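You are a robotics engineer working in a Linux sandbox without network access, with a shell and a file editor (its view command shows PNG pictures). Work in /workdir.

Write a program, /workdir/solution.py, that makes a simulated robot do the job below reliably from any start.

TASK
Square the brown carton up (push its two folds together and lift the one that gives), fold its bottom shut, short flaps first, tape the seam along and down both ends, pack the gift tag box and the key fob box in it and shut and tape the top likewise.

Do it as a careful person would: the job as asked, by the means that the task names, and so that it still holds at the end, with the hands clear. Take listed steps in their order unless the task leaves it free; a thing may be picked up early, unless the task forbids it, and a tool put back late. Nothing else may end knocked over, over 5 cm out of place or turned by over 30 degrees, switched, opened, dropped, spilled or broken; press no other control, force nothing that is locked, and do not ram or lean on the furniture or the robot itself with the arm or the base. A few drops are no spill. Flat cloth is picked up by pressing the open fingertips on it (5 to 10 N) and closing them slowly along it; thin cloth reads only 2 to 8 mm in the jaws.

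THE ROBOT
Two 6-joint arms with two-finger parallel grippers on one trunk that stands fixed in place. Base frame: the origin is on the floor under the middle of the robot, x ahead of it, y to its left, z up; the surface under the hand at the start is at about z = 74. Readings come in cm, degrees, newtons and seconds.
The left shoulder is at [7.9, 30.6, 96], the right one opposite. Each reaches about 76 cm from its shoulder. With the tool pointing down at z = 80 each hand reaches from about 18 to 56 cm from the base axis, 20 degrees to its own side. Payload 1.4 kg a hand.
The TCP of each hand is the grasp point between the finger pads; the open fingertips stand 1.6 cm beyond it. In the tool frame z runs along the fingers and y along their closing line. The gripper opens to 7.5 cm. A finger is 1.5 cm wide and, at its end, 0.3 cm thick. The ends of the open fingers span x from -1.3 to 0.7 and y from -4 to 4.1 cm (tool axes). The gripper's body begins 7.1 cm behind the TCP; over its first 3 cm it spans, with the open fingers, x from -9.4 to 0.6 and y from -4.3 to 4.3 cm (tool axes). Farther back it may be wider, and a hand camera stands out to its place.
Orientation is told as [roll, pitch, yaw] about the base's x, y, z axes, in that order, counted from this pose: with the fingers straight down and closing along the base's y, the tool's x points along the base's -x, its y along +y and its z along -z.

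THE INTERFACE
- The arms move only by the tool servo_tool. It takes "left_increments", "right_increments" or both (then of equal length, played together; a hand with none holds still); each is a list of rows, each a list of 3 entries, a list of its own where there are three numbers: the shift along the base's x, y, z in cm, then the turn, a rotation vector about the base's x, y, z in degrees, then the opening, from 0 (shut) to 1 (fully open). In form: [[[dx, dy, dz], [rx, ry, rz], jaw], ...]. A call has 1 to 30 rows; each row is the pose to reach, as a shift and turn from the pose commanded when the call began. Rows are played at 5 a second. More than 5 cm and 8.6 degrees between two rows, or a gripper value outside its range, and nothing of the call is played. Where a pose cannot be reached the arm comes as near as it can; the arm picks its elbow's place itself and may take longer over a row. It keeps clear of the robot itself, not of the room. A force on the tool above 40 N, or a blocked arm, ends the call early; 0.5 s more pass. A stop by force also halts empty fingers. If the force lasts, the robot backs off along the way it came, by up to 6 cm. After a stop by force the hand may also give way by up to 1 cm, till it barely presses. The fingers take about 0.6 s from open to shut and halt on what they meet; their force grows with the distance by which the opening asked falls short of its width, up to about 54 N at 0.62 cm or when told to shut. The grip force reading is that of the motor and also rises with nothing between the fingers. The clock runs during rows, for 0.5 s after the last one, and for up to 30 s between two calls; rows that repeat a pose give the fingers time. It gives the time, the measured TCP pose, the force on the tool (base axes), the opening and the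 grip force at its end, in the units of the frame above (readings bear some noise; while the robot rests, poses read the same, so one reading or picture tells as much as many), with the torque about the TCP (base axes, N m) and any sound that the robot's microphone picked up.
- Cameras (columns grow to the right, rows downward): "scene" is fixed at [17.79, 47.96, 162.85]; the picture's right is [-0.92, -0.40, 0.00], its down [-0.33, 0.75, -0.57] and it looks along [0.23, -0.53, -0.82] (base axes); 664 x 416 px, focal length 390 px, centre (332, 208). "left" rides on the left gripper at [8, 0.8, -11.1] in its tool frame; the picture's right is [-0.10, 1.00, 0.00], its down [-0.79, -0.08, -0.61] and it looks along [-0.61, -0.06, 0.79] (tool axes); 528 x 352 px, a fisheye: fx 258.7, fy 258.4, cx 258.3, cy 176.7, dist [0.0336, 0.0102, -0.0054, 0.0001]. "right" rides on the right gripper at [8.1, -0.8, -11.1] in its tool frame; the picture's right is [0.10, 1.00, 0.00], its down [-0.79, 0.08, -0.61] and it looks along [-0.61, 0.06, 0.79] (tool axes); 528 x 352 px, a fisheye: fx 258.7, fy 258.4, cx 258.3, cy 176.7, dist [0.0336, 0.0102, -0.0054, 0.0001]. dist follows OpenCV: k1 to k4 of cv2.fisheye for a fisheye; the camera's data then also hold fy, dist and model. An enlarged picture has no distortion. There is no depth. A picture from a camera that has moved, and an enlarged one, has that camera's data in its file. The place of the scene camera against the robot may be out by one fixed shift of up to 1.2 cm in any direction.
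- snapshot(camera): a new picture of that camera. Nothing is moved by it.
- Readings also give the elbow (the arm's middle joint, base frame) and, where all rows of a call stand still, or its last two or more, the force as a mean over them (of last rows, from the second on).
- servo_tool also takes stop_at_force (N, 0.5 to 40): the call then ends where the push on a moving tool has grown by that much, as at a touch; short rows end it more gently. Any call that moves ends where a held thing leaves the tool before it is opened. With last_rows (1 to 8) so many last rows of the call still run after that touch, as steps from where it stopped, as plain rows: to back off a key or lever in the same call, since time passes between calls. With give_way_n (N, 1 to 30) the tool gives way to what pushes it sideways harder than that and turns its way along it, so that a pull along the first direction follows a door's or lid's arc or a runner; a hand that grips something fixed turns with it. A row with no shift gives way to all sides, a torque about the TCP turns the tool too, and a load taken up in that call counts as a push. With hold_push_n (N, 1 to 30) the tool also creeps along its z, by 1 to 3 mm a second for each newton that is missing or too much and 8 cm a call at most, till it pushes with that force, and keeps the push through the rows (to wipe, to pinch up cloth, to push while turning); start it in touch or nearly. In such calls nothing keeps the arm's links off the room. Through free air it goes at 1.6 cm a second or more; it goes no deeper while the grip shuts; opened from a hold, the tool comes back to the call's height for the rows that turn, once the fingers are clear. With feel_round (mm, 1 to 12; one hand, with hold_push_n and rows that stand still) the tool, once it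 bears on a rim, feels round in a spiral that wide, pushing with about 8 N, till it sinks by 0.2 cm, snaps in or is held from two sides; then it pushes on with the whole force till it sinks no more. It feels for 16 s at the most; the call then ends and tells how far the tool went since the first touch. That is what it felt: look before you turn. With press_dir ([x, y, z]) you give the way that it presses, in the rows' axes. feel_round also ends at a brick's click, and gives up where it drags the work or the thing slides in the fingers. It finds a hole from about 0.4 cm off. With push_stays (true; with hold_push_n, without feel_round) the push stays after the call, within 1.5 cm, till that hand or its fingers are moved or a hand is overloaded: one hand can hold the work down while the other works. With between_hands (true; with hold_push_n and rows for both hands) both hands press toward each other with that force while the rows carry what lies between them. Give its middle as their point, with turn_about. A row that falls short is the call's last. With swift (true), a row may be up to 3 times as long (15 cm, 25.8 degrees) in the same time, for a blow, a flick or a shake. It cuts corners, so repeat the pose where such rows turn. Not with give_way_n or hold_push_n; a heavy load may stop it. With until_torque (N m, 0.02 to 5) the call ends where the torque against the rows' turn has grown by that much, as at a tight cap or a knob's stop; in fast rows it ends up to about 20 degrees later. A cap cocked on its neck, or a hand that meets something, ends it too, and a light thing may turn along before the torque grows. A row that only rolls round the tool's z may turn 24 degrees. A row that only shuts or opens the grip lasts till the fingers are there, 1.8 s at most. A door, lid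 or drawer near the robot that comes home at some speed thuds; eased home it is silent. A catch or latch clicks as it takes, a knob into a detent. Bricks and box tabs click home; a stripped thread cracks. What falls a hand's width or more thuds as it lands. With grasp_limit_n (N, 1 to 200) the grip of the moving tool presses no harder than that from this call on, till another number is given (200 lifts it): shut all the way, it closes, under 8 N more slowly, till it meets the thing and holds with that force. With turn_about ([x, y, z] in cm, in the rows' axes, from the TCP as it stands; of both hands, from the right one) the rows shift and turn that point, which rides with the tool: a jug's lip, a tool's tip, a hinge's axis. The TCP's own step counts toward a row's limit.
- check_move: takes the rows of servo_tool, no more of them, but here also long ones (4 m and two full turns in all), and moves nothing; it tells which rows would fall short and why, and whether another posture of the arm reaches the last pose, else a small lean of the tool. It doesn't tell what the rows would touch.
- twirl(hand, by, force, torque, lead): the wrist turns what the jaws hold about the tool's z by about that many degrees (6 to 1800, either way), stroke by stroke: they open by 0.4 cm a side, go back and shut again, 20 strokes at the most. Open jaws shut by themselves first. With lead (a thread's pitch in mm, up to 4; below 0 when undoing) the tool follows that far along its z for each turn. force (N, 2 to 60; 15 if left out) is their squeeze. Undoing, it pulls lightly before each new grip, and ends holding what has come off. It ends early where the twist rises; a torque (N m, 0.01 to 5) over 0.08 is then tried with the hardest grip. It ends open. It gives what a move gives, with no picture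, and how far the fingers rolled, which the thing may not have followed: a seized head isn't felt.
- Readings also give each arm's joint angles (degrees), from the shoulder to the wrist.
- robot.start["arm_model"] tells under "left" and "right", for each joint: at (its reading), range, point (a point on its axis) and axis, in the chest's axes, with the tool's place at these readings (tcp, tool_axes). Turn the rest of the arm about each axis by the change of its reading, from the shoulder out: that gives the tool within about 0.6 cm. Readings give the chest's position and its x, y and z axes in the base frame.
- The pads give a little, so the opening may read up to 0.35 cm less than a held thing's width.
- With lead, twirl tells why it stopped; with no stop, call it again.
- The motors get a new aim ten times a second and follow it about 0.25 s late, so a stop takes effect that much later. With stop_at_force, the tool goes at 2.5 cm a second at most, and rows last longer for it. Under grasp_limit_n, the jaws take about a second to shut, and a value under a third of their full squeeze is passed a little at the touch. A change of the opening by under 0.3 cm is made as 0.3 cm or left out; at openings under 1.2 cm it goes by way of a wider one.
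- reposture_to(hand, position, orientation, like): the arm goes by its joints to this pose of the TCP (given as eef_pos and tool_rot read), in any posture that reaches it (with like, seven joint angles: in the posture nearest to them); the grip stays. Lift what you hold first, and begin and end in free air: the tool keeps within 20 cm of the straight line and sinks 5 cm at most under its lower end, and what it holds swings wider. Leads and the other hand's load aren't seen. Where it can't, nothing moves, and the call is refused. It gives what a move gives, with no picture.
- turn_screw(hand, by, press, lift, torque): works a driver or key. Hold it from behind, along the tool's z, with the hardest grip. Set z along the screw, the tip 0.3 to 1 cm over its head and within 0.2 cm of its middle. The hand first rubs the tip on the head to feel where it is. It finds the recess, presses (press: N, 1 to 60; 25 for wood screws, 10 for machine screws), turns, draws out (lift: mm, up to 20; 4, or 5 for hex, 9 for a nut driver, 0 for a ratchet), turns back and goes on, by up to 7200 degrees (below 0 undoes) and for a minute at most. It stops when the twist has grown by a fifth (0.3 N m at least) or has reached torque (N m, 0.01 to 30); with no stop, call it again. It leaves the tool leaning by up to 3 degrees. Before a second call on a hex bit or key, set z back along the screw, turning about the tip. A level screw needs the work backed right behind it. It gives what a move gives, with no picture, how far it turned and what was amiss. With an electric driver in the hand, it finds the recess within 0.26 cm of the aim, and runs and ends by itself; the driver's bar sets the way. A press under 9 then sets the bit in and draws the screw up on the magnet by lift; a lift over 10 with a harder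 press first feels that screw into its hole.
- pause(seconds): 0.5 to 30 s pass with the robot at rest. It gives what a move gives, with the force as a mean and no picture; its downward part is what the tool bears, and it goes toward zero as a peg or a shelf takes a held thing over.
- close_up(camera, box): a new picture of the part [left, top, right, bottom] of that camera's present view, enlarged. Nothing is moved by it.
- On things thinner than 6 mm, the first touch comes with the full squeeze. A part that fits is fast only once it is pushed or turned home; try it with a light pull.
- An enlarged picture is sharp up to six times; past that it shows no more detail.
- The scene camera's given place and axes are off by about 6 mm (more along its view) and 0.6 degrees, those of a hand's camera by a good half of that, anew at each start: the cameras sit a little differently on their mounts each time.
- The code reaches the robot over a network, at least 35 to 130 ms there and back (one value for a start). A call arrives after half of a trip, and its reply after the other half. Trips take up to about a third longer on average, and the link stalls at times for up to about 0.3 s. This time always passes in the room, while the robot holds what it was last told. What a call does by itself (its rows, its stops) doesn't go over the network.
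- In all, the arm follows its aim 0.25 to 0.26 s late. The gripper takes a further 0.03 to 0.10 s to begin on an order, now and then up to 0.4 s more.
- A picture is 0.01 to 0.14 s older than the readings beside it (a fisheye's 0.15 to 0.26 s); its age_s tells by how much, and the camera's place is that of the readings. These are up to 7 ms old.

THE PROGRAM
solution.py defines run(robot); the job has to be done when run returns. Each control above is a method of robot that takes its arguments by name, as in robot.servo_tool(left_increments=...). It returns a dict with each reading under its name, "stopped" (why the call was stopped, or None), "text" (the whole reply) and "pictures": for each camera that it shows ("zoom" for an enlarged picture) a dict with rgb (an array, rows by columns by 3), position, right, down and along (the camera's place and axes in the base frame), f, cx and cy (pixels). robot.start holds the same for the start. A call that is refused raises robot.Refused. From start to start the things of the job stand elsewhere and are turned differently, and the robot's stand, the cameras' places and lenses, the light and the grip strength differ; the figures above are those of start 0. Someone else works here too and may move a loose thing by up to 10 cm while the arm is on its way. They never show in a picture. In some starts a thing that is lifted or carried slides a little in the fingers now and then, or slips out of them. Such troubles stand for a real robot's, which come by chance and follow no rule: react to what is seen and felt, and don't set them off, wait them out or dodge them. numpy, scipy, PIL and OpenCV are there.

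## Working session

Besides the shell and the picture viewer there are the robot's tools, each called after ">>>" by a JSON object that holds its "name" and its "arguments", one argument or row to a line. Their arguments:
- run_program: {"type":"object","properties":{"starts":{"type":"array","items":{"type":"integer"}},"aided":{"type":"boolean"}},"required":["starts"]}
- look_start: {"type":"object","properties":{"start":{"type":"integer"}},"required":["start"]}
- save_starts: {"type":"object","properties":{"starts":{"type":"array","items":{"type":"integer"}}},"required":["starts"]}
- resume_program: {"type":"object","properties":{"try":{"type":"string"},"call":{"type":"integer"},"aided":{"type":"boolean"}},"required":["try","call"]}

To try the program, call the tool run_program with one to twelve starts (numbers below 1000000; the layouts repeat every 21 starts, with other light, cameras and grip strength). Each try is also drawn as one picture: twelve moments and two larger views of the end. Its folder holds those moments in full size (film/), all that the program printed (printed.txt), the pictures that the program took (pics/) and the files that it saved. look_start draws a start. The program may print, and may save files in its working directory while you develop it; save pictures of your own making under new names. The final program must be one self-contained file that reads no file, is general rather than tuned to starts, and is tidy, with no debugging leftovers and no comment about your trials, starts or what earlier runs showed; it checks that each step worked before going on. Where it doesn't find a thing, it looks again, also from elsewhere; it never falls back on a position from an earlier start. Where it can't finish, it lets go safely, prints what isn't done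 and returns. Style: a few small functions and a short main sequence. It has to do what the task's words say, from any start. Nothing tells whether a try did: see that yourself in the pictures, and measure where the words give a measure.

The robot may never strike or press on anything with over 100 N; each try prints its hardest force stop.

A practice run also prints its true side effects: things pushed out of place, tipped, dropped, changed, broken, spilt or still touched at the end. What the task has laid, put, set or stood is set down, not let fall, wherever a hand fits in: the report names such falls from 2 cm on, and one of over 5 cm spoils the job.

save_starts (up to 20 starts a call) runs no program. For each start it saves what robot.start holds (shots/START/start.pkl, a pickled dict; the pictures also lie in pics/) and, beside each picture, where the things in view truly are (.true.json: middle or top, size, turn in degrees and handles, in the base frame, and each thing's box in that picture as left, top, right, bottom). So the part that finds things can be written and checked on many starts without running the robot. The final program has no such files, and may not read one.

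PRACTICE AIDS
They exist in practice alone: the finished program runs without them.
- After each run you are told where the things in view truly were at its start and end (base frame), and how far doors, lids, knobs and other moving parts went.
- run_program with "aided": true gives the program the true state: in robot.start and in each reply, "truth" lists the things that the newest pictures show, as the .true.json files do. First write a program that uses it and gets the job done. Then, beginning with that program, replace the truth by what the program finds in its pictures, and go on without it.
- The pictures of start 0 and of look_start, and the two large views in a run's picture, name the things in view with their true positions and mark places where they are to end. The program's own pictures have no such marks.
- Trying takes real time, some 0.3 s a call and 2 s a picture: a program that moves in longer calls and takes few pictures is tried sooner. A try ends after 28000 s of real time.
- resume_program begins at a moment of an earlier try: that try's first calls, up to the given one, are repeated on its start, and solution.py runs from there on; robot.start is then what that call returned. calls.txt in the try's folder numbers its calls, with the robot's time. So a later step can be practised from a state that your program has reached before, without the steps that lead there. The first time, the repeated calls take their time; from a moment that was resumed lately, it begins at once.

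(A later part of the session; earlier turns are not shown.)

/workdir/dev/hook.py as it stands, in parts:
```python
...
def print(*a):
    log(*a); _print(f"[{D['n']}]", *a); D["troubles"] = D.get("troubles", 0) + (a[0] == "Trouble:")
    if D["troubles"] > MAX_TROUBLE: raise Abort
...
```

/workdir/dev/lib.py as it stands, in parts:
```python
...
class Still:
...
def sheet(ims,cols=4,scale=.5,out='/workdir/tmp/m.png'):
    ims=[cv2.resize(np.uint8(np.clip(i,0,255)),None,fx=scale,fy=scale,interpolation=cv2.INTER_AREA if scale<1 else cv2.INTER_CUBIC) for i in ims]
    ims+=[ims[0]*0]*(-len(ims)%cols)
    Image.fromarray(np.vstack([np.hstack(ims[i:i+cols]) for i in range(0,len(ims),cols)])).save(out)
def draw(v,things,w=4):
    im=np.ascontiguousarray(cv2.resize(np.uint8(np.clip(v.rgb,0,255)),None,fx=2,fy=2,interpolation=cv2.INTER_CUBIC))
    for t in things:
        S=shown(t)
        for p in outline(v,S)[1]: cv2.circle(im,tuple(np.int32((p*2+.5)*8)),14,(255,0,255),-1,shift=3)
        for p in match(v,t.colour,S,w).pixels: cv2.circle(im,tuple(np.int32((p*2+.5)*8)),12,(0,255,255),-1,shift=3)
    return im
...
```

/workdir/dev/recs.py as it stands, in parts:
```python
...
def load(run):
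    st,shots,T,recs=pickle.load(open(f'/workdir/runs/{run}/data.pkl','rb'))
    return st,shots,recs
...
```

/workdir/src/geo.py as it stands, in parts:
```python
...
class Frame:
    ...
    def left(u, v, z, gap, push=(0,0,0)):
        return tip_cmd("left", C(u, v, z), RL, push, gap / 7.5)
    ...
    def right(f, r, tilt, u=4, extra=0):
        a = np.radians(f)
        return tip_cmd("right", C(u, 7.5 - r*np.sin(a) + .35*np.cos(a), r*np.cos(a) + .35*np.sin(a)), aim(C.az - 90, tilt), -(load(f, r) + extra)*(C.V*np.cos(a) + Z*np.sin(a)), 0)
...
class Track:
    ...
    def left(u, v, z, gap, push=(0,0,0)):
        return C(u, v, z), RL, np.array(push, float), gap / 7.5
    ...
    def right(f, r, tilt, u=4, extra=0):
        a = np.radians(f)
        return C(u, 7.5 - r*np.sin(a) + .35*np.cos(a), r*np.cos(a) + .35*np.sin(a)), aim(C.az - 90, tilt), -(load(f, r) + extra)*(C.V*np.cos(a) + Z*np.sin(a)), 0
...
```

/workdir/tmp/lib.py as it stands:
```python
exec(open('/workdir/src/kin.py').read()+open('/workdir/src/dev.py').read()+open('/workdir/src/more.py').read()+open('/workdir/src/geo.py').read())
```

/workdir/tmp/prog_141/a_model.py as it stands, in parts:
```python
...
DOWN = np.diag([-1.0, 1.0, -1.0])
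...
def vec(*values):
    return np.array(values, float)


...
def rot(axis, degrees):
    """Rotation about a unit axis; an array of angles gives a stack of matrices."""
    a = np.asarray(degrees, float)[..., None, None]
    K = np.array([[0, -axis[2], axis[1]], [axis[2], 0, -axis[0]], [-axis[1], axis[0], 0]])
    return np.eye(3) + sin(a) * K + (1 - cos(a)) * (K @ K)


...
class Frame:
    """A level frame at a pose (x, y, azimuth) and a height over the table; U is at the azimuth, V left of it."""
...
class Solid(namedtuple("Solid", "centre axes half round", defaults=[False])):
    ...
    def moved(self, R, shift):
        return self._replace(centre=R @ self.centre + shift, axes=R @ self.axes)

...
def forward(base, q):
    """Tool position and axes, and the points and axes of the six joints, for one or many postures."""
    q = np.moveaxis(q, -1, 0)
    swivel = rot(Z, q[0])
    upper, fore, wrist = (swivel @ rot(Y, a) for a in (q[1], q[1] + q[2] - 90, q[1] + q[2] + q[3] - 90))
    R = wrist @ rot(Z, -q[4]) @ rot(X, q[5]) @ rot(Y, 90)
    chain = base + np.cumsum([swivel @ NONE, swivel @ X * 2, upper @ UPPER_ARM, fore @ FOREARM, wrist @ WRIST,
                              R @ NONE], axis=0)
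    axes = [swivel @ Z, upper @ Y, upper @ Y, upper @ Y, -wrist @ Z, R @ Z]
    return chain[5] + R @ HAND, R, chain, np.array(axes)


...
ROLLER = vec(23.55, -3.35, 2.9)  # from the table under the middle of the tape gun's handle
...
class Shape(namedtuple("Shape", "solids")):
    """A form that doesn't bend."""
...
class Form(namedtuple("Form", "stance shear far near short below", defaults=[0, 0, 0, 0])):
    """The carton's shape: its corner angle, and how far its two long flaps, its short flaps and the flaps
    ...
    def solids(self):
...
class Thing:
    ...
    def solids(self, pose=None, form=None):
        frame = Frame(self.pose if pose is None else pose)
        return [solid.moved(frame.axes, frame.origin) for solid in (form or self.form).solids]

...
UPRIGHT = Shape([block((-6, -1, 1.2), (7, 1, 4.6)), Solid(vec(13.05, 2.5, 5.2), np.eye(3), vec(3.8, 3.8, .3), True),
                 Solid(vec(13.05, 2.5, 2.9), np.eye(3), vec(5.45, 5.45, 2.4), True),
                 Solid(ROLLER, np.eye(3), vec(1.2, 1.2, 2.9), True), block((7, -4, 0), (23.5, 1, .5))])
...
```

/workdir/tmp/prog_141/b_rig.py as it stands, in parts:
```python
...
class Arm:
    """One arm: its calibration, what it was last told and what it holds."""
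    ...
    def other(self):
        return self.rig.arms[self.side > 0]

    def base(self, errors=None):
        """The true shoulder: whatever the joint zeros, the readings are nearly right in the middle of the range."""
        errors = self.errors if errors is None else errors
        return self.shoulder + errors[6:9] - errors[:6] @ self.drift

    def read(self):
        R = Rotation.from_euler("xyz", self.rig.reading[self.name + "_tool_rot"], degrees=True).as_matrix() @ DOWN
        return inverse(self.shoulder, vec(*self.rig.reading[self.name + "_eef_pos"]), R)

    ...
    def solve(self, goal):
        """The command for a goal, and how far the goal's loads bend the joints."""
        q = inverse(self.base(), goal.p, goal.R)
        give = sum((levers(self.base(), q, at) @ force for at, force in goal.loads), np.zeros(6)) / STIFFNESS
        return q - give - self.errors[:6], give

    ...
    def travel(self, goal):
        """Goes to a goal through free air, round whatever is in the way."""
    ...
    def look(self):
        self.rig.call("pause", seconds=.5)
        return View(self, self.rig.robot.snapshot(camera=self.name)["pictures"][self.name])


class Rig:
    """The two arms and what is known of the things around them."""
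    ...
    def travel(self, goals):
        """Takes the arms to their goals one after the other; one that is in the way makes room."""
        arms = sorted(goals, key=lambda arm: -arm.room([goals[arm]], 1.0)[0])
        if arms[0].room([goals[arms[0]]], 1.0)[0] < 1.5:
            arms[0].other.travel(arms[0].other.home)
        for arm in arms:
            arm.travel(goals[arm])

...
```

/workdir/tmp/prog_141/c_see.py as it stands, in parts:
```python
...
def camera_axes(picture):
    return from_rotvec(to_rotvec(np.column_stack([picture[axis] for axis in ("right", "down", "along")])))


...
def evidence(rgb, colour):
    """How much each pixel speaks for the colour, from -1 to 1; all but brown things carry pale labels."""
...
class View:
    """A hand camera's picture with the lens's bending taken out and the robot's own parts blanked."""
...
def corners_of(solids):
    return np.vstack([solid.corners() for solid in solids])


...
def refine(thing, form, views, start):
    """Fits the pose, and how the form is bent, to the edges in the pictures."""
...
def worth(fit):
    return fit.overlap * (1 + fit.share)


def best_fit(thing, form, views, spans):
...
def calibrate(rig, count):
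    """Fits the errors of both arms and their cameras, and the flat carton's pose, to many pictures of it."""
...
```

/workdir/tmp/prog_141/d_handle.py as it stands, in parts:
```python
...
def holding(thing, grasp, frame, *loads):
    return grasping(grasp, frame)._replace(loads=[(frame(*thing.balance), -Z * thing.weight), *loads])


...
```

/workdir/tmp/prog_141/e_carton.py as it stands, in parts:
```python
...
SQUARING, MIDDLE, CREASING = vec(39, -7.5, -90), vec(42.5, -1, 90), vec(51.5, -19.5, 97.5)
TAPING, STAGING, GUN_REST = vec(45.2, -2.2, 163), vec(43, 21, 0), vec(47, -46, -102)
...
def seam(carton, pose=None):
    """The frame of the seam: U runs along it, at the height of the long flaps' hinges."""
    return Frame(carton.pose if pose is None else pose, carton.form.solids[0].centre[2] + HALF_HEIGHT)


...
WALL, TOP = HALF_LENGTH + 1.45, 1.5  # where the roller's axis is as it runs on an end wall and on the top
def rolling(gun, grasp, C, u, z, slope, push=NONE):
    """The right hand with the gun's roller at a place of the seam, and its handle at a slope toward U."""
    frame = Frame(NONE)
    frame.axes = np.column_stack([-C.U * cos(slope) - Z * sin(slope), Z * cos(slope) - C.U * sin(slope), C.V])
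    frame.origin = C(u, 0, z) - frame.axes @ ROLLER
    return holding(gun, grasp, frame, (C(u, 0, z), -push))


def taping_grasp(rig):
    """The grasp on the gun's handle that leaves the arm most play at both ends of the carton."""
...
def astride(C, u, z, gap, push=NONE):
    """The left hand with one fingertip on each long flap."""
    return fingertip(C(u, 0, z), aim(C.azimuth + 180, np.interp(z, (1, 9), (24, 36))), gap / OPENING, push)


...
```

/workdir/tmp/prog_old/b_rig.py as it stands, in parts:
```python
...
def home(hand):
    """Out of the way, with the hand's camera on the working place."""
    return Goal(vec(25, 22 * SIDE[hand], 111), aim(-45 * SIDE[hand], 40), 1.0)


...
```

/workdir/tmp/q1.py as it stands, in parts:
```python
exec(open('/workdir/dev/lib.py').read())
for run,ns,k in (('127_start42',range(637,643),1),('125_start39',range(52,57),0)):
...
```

```bash
cd /workdir && cat > tmp/lean.py <<'E'
exec(open('/workdir/dev/lib.py').read())
st=pickle.load(open('/workdir/shots/173/start.pkl','rb'))
F=[f for f in sorted(glob.glob('/workdir/runs/142_start173/pics/*.png'),key=lambda f:int(f.split('/')[-1].split('_')[0])) if not f.split('/')[-1].startswith('000')]
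H=''.join(f.split('_')[-1][0] for f in F); print(H)
rig=Rig(Still(st))
def put(arm,p,R,rd):
    rd[arm.name+'_eef_pos']=p; rd[arm.name+'_tool_rot']=Rotation.from_matrix(R@DOWN).as_euler('xyz',degrees=True)
def view(f):
    j=json.load(open(f[:-3]+'json')); j={k:(np.array(v) if isinstance(v,list) else v) for k,v in j.items()}; j['rgb']=np.array(Image.open(f).convert('RGB'))
    arm=getattr(rig,f.split('_')[-1][:-4]); R=camera_axes(j)@arm.mount[1].T; rd=dict(st); put(arm,j['position']-R@arm.mount[0],R,rd); put(arm.other,*arm.other.home[:2],rd); rig.reading=rd
    return View(arm,j)
Arm.travel=lambda *a:0
def cal(i,count,pose):
    global survey
    it=iter(F[i:]); Arm.look=lambda arm:view(next(it))
    def survey(arm,thing):
        while 1: yield arm.look()
    rig.carton.pose=vec(*pose); print(calibrate(rig,count),rig.carton.pose,rig.right.errors)
cal(H.index('rllllrrr'),3,(53.3,-33.3,-117)); cal(H.index('rlllllllrrrrrr'),6,SQUARING)
pickle.dump(([a.errors for a in rig.arms],[a.casts for a in rig.arms],[a.mount for a in rig.arms]),open('cal173.pkl','wb'))
V=[view(f) for f in F[-4:]]; gun=rig.gun
def leaning_form(roll,pitch=0):
    S=[s.moved(rot(Y,pitch)@rot(X,roll),0) for s in UPRIGHT.solids]; low=corners_of(S)[:,2].min()
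    return Shape([s.moved(np.eye(3),-Z*low) for s in S])
best=None
for roll in (0,-30,-45,-60,-75,45):
    form=leaning_form(roll)
    for vs in (V[:1],V[1:3],V[:3]):
        gun.pose=vec(66,-24,60); f=best_fit(gun,form,vs,(25,25,180)); print(roll,len(vs),f.count,round(f.share,2),round(worth(f)),f.pose)
    if best is None or worth(f)>worth(best): best=f
gun.pose,gun.form=best.pose,best.form; print(gun.solids()[0].centre,gun.solids()[1].centre)
sheet([draw(v,[gun]) for v in V[:3]],1,.6)
E
time python3 tmp/lean.py
```

```text
lrlrrllllrrrrrllllllrlrrlllllllrrrrrrrrrlrlrlrlrlrlrlrllrlrlrlrrrrrrrr
0.923728813559322 [  53.05  -33.8  -117.47] [-0.23  0.13 -0.04  0.89  2.29  2.95  0.   -0.04 -0.01 -0.12  0.16 -0.28  0.03 -0.07 -0.02]
0.8655913978494624 [  40.06   -9.   -110.96] [ 0.17  0.21  0.15  0.5   2.13  3.09 -0.09 -0.09 -0.19  0.06  0.01 -0.39 -0.18 -0.39  0.  ]
0 1 29 0.36 2429 [ 79.41 -31.44 109.48]
0 2 52 0.38 6141 [ 79.93 -30.67 114.4 ]
0 3 77 0.35 8557 [ 79.19 -31.19 110.4 ]
-30 1 20 0.29 601 [ 70.44 -16.36 -87.28]
-30 2 23 0.28 1767 [ 59.31 -28.66  20.97]
-30 3 31 0.2 -1288 [ 58.43 -27.24  13.17]
-45 1 23 0.28 1142 [ 68.83 -16.19 -96.78]
-45 2 16 0.21 1613 [ 61.02 -32.56  34.49]
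-45 3 20 0.13 -3817 [ 57.7  -28.24  14.75]
-60 1 23 0.29 -36 [ 70.66 -15.88 -99.89]
-60 2 9 0.12 642 [ 61.32 -32.77  35.59]
-60 3 5 0.05 -7149 [ 57.71 -27.73  -8.82]
-75 1 17 0.2 -2370 [ 61.13  -9.55 -71.94]
-75 2 16 0.18 116 [ 68.9  -35.86  62.63]
-75 3 5 0.06 -5849 [ 56.08 -29.6    4.72]
45 1 6 0.08 -396 [ 73.12 -31.04 129.17]
45 2 29 0.26 -348 [ 67.27 -22.05  60.85]
45 3 38 0.18 -1012 [ 74.65 -33.21 112.33]
[ 79.02 -30.72  76.9 ] [ 72.3  -19.83  79.2 ]
real	0m29.753s
user	0m32.248s
sys	0m0.236s
```

```bash
cd /workdir && sed -i '/^best=None/,$d' tmp/lean.py && cat >> tmp/lean.py <<'E'
from scipy.ndimage import label,center_of_mass
def tri(rays):
    A=sum(np.eye(3)-np.outer(d,d) for o,d in rays); b=sum((np.eye(3)-np.outer(d,d))@o for o,d in rays); return np.linalg.solve(A,b)
for v in V[:3]:
    L,n=label(v.evidence['blue']>.2); print([(int((L==i).sum()),np.round(center_of_mass(L==i))) for i in range(1,n+1) if (L==i).sum()>40])
best=None
for roll,pitch in product((0,-15,-30,-45,-60),(0,-8,-16)):
    form=leaning_form(roll,pitch); fs=[refine(gun,form,V[:3],vec(x,y,112)) for x,y in ((79,-31),(76,-30),(73,-30),(70,-30))]
    f=max(fs,key=worth); print(roll,pitch,f.count,round(f.share,2),round(worth(f)),f.pose)
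    if best is None or worth(f)>worth(best): best=f
gun.pose,gun.form=best.pose,best.form; print(gun.solids()[0].centre,gun.solids()[1].centre)
sheet([draw(v,[gun])[:480,400:1200] for v in V[:3]]+[cv2.resize(np.array(Image.open('/workdir/runs/142_start173/film/11_546s.png').convert('RGB'))[40:280,250:650],(800,480))],2,.8)
E
time python3 tmp/lean.py; python3 -c "
import json
for t in json.load(open('/workdir/shots/173/pics/000_scene.true.json')): print(t if isinstance(t,str) else t['name'])" | head -30
```

```text
lrlrrllllrrrrrllllllrlrrlllllllrrrrrrrrrlrlrlrlrlrlrlrllrlrlrlrrrrrrrr
0.923728813559322 [  53.05  -33.8  -117.47] [-0.23  0.13 -0.04  0.89  2.29  2.95  0.   -0.04 -0.01 -0.12  0.16 -0.28  0.03 -0.07 -0.02]
0.8655913978494624 [  40.06   -9.   -110.96] [ 0.17  0.21  0.15  0.5   2.13  3.09 -0.09 -0.09 -0.19  0.06  0.01 -0.39 -0.18 -0.39  0.  ]
[(1729, array([165., 301.])), (2402, array([182., 219.]))]
[(1814, array([ 74., 340.]))]
[(4809, array([ 65., 188.])), (2338, array([110., 305.]))]
0 0 71 0.33 8313 [ 79.28 -31.07 111.43]
0 -8 76 0.36 8019 [ 78.86 -30.71 117.12]
0 -16 47 0.24 3813 [ 76.26 -29.92 122.67]
-15 0 80 0.34 5563 [ 78.46 -31.49 108.48]
-15 -8 71 0.32 7854 [ 79.52 -30.17 111.4 ]
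-15 -16 50 0.23 5151 [ 78.94 -30.02 113.61]
-30 0 71 0.29 1641 [ 77.35 -32.17 107.13]
-30 -8 78 0.34 6931 [ 79.13 -30.96 104.51]
-30 -16 85 0.37 7794 [ 79.69 -29.55 110.16]
-45 0 63 0.26 -744 [ 77.11 -32.19 107.34]
-45 -8 72 0.3 2775 [ 77.83 -31.46 110.92]
-45 -16 90 0.4 7261 [ 79.92 -31.04 108.  ]
-60 0 51 0.21 -1623 [ 76.94 -32.2  105.78]
-60 -8 78 0.33 3339 [ 77.64 -31.91 107.5 ]
-60 -16 66 0.28 5579 [ 79.3  -30.41 114.56]
[ 79.1 -30.6  76.9] [ 72.19 -19.83  79.2 ]
time_s
things
real	0m17.030s
user	0m19.723s
sys	0m0.279s
```

View /workdir/tmp/m.png

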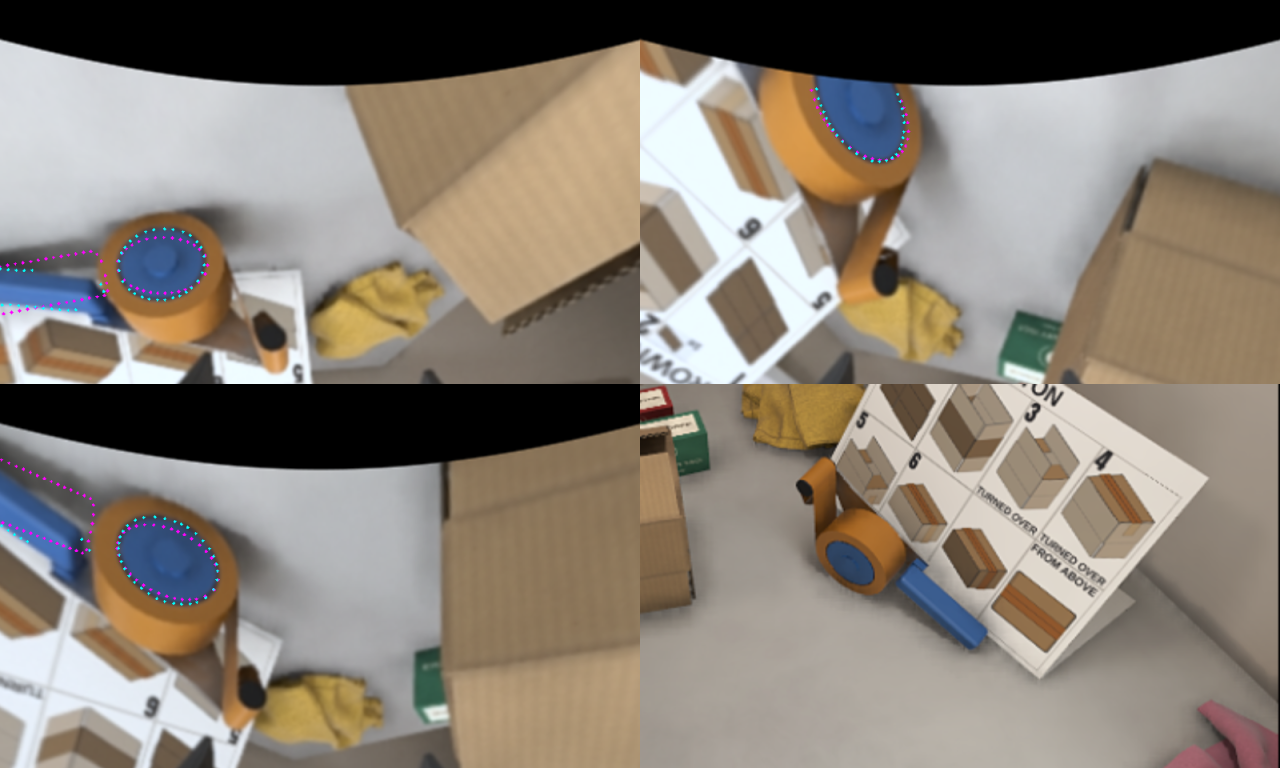

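```bash
cd /workdir && cat > tmp/route.py <<'E'
exec(open('/workdir/dev/lib.py').read())
st=pickle.load(open('/workdir/shots/173/start.pkl','rb')); rig=Rig(Still(st))
rig.left.errors,rig.right.errors=pickle.load(open('cal173.pkl','rb'))[0]
def setq(arm,goal):
    arm.order,arm.give=arm.solve(goal); p,R=forward(arm.shoulder,arm.order+arm.give)[:2]; rd=dict(rig.reading)
    rd[arm.name+'_eef_pos']=p; rd[arm.name+'_tool_rot']=Rotation.from_matrix(R@DOWN).as_euler('xyz',degrees=True); rig.reading=rd
rig.tags.pose,rig.fobs.pose,rig.gun.pose=vec(61,12.5,-12),vec(60.5,21.5,-12),GUN_REST
def play(orders,**k):
    for arm,way in orders.items():
        for i,(q,j) in enumerate(way):
            p,R,_,_=forward(arm.base(),q+arm.give+arm.errors[:6]); G=R@arm.grasp[1].T; o=p-G@arm.grasp[0]
            if i%3==2 or i==len(way)-1: print(i+1,'tcp',p.round(),'com',(o+G@rig.gun.balance).round(),'roller',(o+G@ROLLER).round(),'hub up',G[:,2].round(1),q.round())
rig.play=play
def scene(below):
    rig.carton.pose,rig.carton.form=TAPING,Form('standing',89,90,90,95,below)
    setq(rig.left,astride(seam(rig.carton),3,.4,3)); rig.left.jaw=.4
    g=taping_grasp(rig); arm=rig.right; arm.held,arm.grasp,arm.jaw=rig.gun,g,0; setq(arm,holding(rig.gun,g,Frame(rig.gun.pose,5))); return g
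if __name__=='__main__':
  for below in (0,90):
    g=scene(below); print('below',below); rig.right.travel(rolling(rig.gun,g,seam(rig.carton),-WALL-2.5,-4.4,87))
E
python3 tmp/route.py; grep -a -h -B0 "left the tool" runs/1[0-4]*_start*/log.txt | grep -a STOP | sed 's/.*STOP //; s/: the held.*//' | sort | uniq -c | sort -rn | head -30; grep -a -A3 "STOP.*right hand.*left the tool" runs/1[0-4]*_start*/log.txt | grep -a "park_gun\|is_ready\|MOVED tape" | cut -c1-190 | head -30
```

```text
below 0
3 tcp [ 38. -43.  86.] com [ 38. -51.  87.] roller [ 33. -63.  91.] hub up [0.3 0.1 1. ] [ -9.  31.  93.  63.  12. -93.]
6 tcp [ 39. -40.  89.] com [ 38. -48.  90.] roller [ 31. -59.  92.] hub up [0.2 0.1 1. ] [ -5.  26.  92.  65.   8. -84.]
9 tcp [ 45. -37.  92.] com [ 43. -45.  92.] roller [ 33. -54.  90.] hub up [-0.1 -0.1  1. ] [ -5.  26.  82.  60.  -3. -72.]
12 tcp [ 52. -33.  98.] com [ 48. -40.  95.] roller [ 39. -47.  88.] hub up [-0.4 -0.2  0.9] [ -4.  25.  71.  55. -14. -59.]
15 tcp [ 56. -30. 105.] com [ 54. -35. 100.] roller [ 46. -39.  90.] hub up [-0.6 -0.4  0.7] [ -4.  25.  60.  50. -25. -46.]
18 tcp [ 58. -26. 115.] com [ 57. -30. 108.] roller [ 51. -31.  96.] hub up [-0.7 -0.5  0.4] [ -4.  24.  49.  45. -36. -34.]
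21 tcp [ 59. -22. 122.] com [ 59. -24. 114.] roller [ 54. -23. 101.] hub up [-0.7 -0.7  0.2] [ -3.  25.  43.  37. -47. -23.]
24 tcp [ 62. -14. 115.] com [ 63. -16. 107.] roller [ 59. -15.  95.] hub up [-0.5 -0.8  0.1] [  3.  31.  53.  16. -57. -21.]
27 tcp [ 62.  -7. 108.] com [ 63.  -8. 100.] roller [59. -7. 87.] hub up [-0.3 -1.  -0. ] [  8.  38.  64.  -6. -66. -19.]
below 90
3 tcp [ 39. -44.  87.] com [ 39. -52.  89.] roller [ 33. -63.  92.] hub up [0.3 0.2 1. ] [ -4.  32.  96.  60.  25. -88.]
6 tcp [ 39. -40.  90.] com [ 39. -48.  91.] roller [ 32. -60.  93.] hub up [0.1 0.1 1. ] [ -1.  27.  93.  64.  18. -81.]
9 tcp [ 45. -37.  93.] com [ 43. -45.  92.] roller [ 34. -54.  89.] hub up [-0.1 -0.1  1. ] [ -1.  27.  81.  63.   5. -71.]
12 tcp [ 50. -33.  98.] com [ 48. -40.  94.] roller [ 39. -47.  87.] hub up [-0.4 -0.3  0.8] [ -1.  27.  68.  62.  -9. -62.]
15 tcp [ 54. -28. 105.] com [ 53. -34. 100.] roller [ 46. -38.  89.] hub up [-0.6 -0.5  0.6] [ -2.  26.  54.  61. -24. -52.]
18 tcp [ 56. -24. 114.] com [ 55. -28. 107.] roller [ 50. -29.  95.] hub up [-0.7 -0.7  0.3] [ -2.  26.  42.  60. -38. -42.]
21 tcp [ 60. -17. 110.] com [ 61. -20. 102.] roller [ 57. -20.  89.] hub up [-0.5 -0.8  0.2] [  3.  33.  48.  42. -48. -39.]
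24 tcp [ 62.  -9. 103.] com [ 63. -11.  95.] roller [ 60. -10.  82.] hub up [-0.4 -0.9  0. ] [  8.  40.  57.  22. -57. -37.]
25 tcp [ 62.  -7. 101.] com [63. -8. 93.] roller [59. -7. 80.] hub up [-0.3 -1.  -0. ] [ 10.  42.  60.  15. -61. -36.]
      3 lower_in<pack stopped in row 5 (left hand)
      1 travel<run_tape stopped in row 7 (right hand)
      1 travel<let_go stopped in row 17 (right hand)
      1 travel<lay_back stopped in row 24 (right hand)
      1 travel<fetch_gun stopped in row 6 (right hand)
      1 travel<fetch_gun stopped in row 28 (right hand)
      1 shut_flaps<tape_shut stopped in row 22 (left hand)
      1 run_tape<tape_shut stopped in row 13 (left hand)
      1 put_down<tape_shut stopped in row 1 (right hand)
      1 put_down<lay_level stopped in row 6 (left hand)
      1 put_down<lay_back stopped in row 14 (right hand)
      1 lower_in<pack stopped in row 7 (left hand)
      1 lower_in<pack stopped in row 13 (left hand)
      1 lower_in<pack stopped in row 10 (left hand)
      1 fetch_gun<fetch_gun stopped in row 7 (right hand)
      1 carry<relocate stopped in row 7 (right hand)
      1 carry<relocate stopped in row 18 (right hand)
      1 carry<relocate stopped in row 13 (right hand)
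      1 carry<relocate stopped in row 12 (right hand)
runs/130_start63/log.txt-[346 637s] find<is_ready #30 99/0.94 d2.6  gun [  45.7  -46.7 -101.2] err [-0.  -0.7 -0.2] tilt0 z76.9 U
runs/133_start118/log.txt-[291 490s] find<is_ready #26 44/0.54 d12.3  gun [ 39.4 -43.1 -42.3] err [ 0.3 -0.5  1.7] tilt176 z76.1 O
runs/136_start129/log.txt-[317 576s] find<is_ready #27 76/0.85 d9.5  gun [ 49.9 -31.3 -95.3] err [-0.3 -0.3  1.7] tilt0 z76.9 U
runs/140_start160/log.txt-[280 480s] find<is_ready #25 95/0.92 d2.1  gun [  46.5  -46.2 -102.7] err [-0.3 -1.1  0.3] tilt0 z76.9 U
```

```bash
cd /workdir && python3 dev/proof.py 142_start171 142_start172 142_start174 142_start175 142_start176 && cp tmp/m.png tmp/m1.png; python3 dev/proof.py 142_start177 142_start178 142_start179 142_start180 && cp tmp/m.png tmp/m2.png; cmp solution.py runs/142_start180/solution.py && cmp solution.py runs/141_start161/solution.py && echo "solution.py is the tested file"; cat runs/14[12]_start*/printed.txt | cut -c1-70 | sort | uniq -c
```

```text
solution.py is the tested file
     19 Done.
      1 Not done: taping the bottom, packing the boxes, folding the top shut, 
      1 Trouble: left hand out of reach, approached as far as the arm can: row
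      1 Trouble: no hand can move the tape gun
      1 Trouble: stopped in row 27 (right hand): the held thing left the tool;
      3 Trouble: the brown carton may have been moved
      1 Trouble: the gift tag box isn't in the fingers
      1 Trouble: the key fob box isn't in the fingers
      2 Trouble: the key fob box may have been moved
      3 Trouble: the tape gun has slid in the fingers
      1 Trouble: the tape gun isn't to be seen
```

View /workdir/tmp/m1.png

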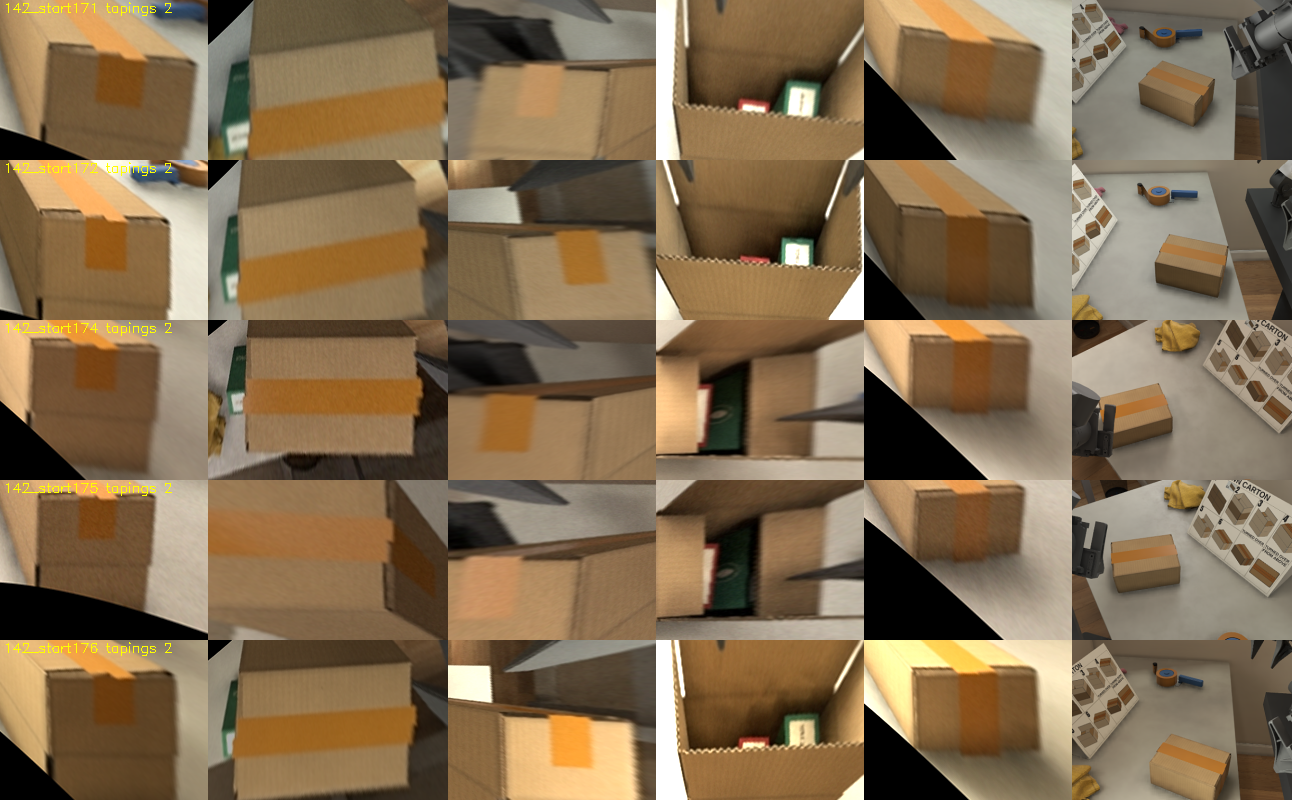

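View /workdir/tmp/m2.png

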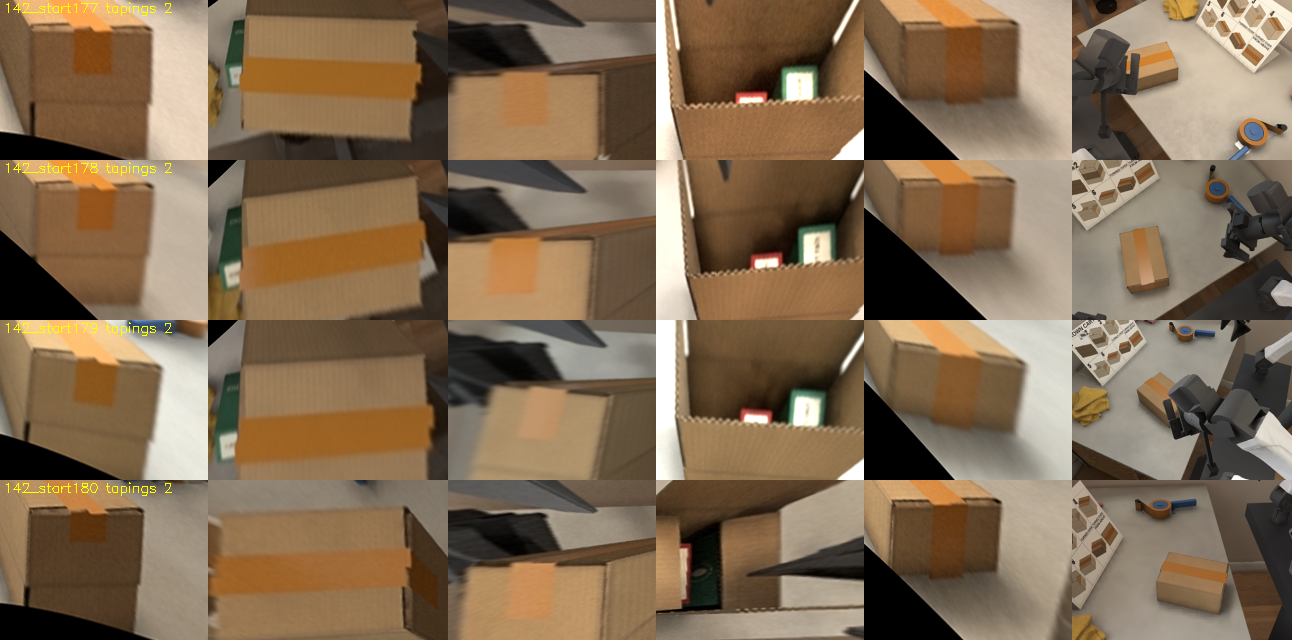

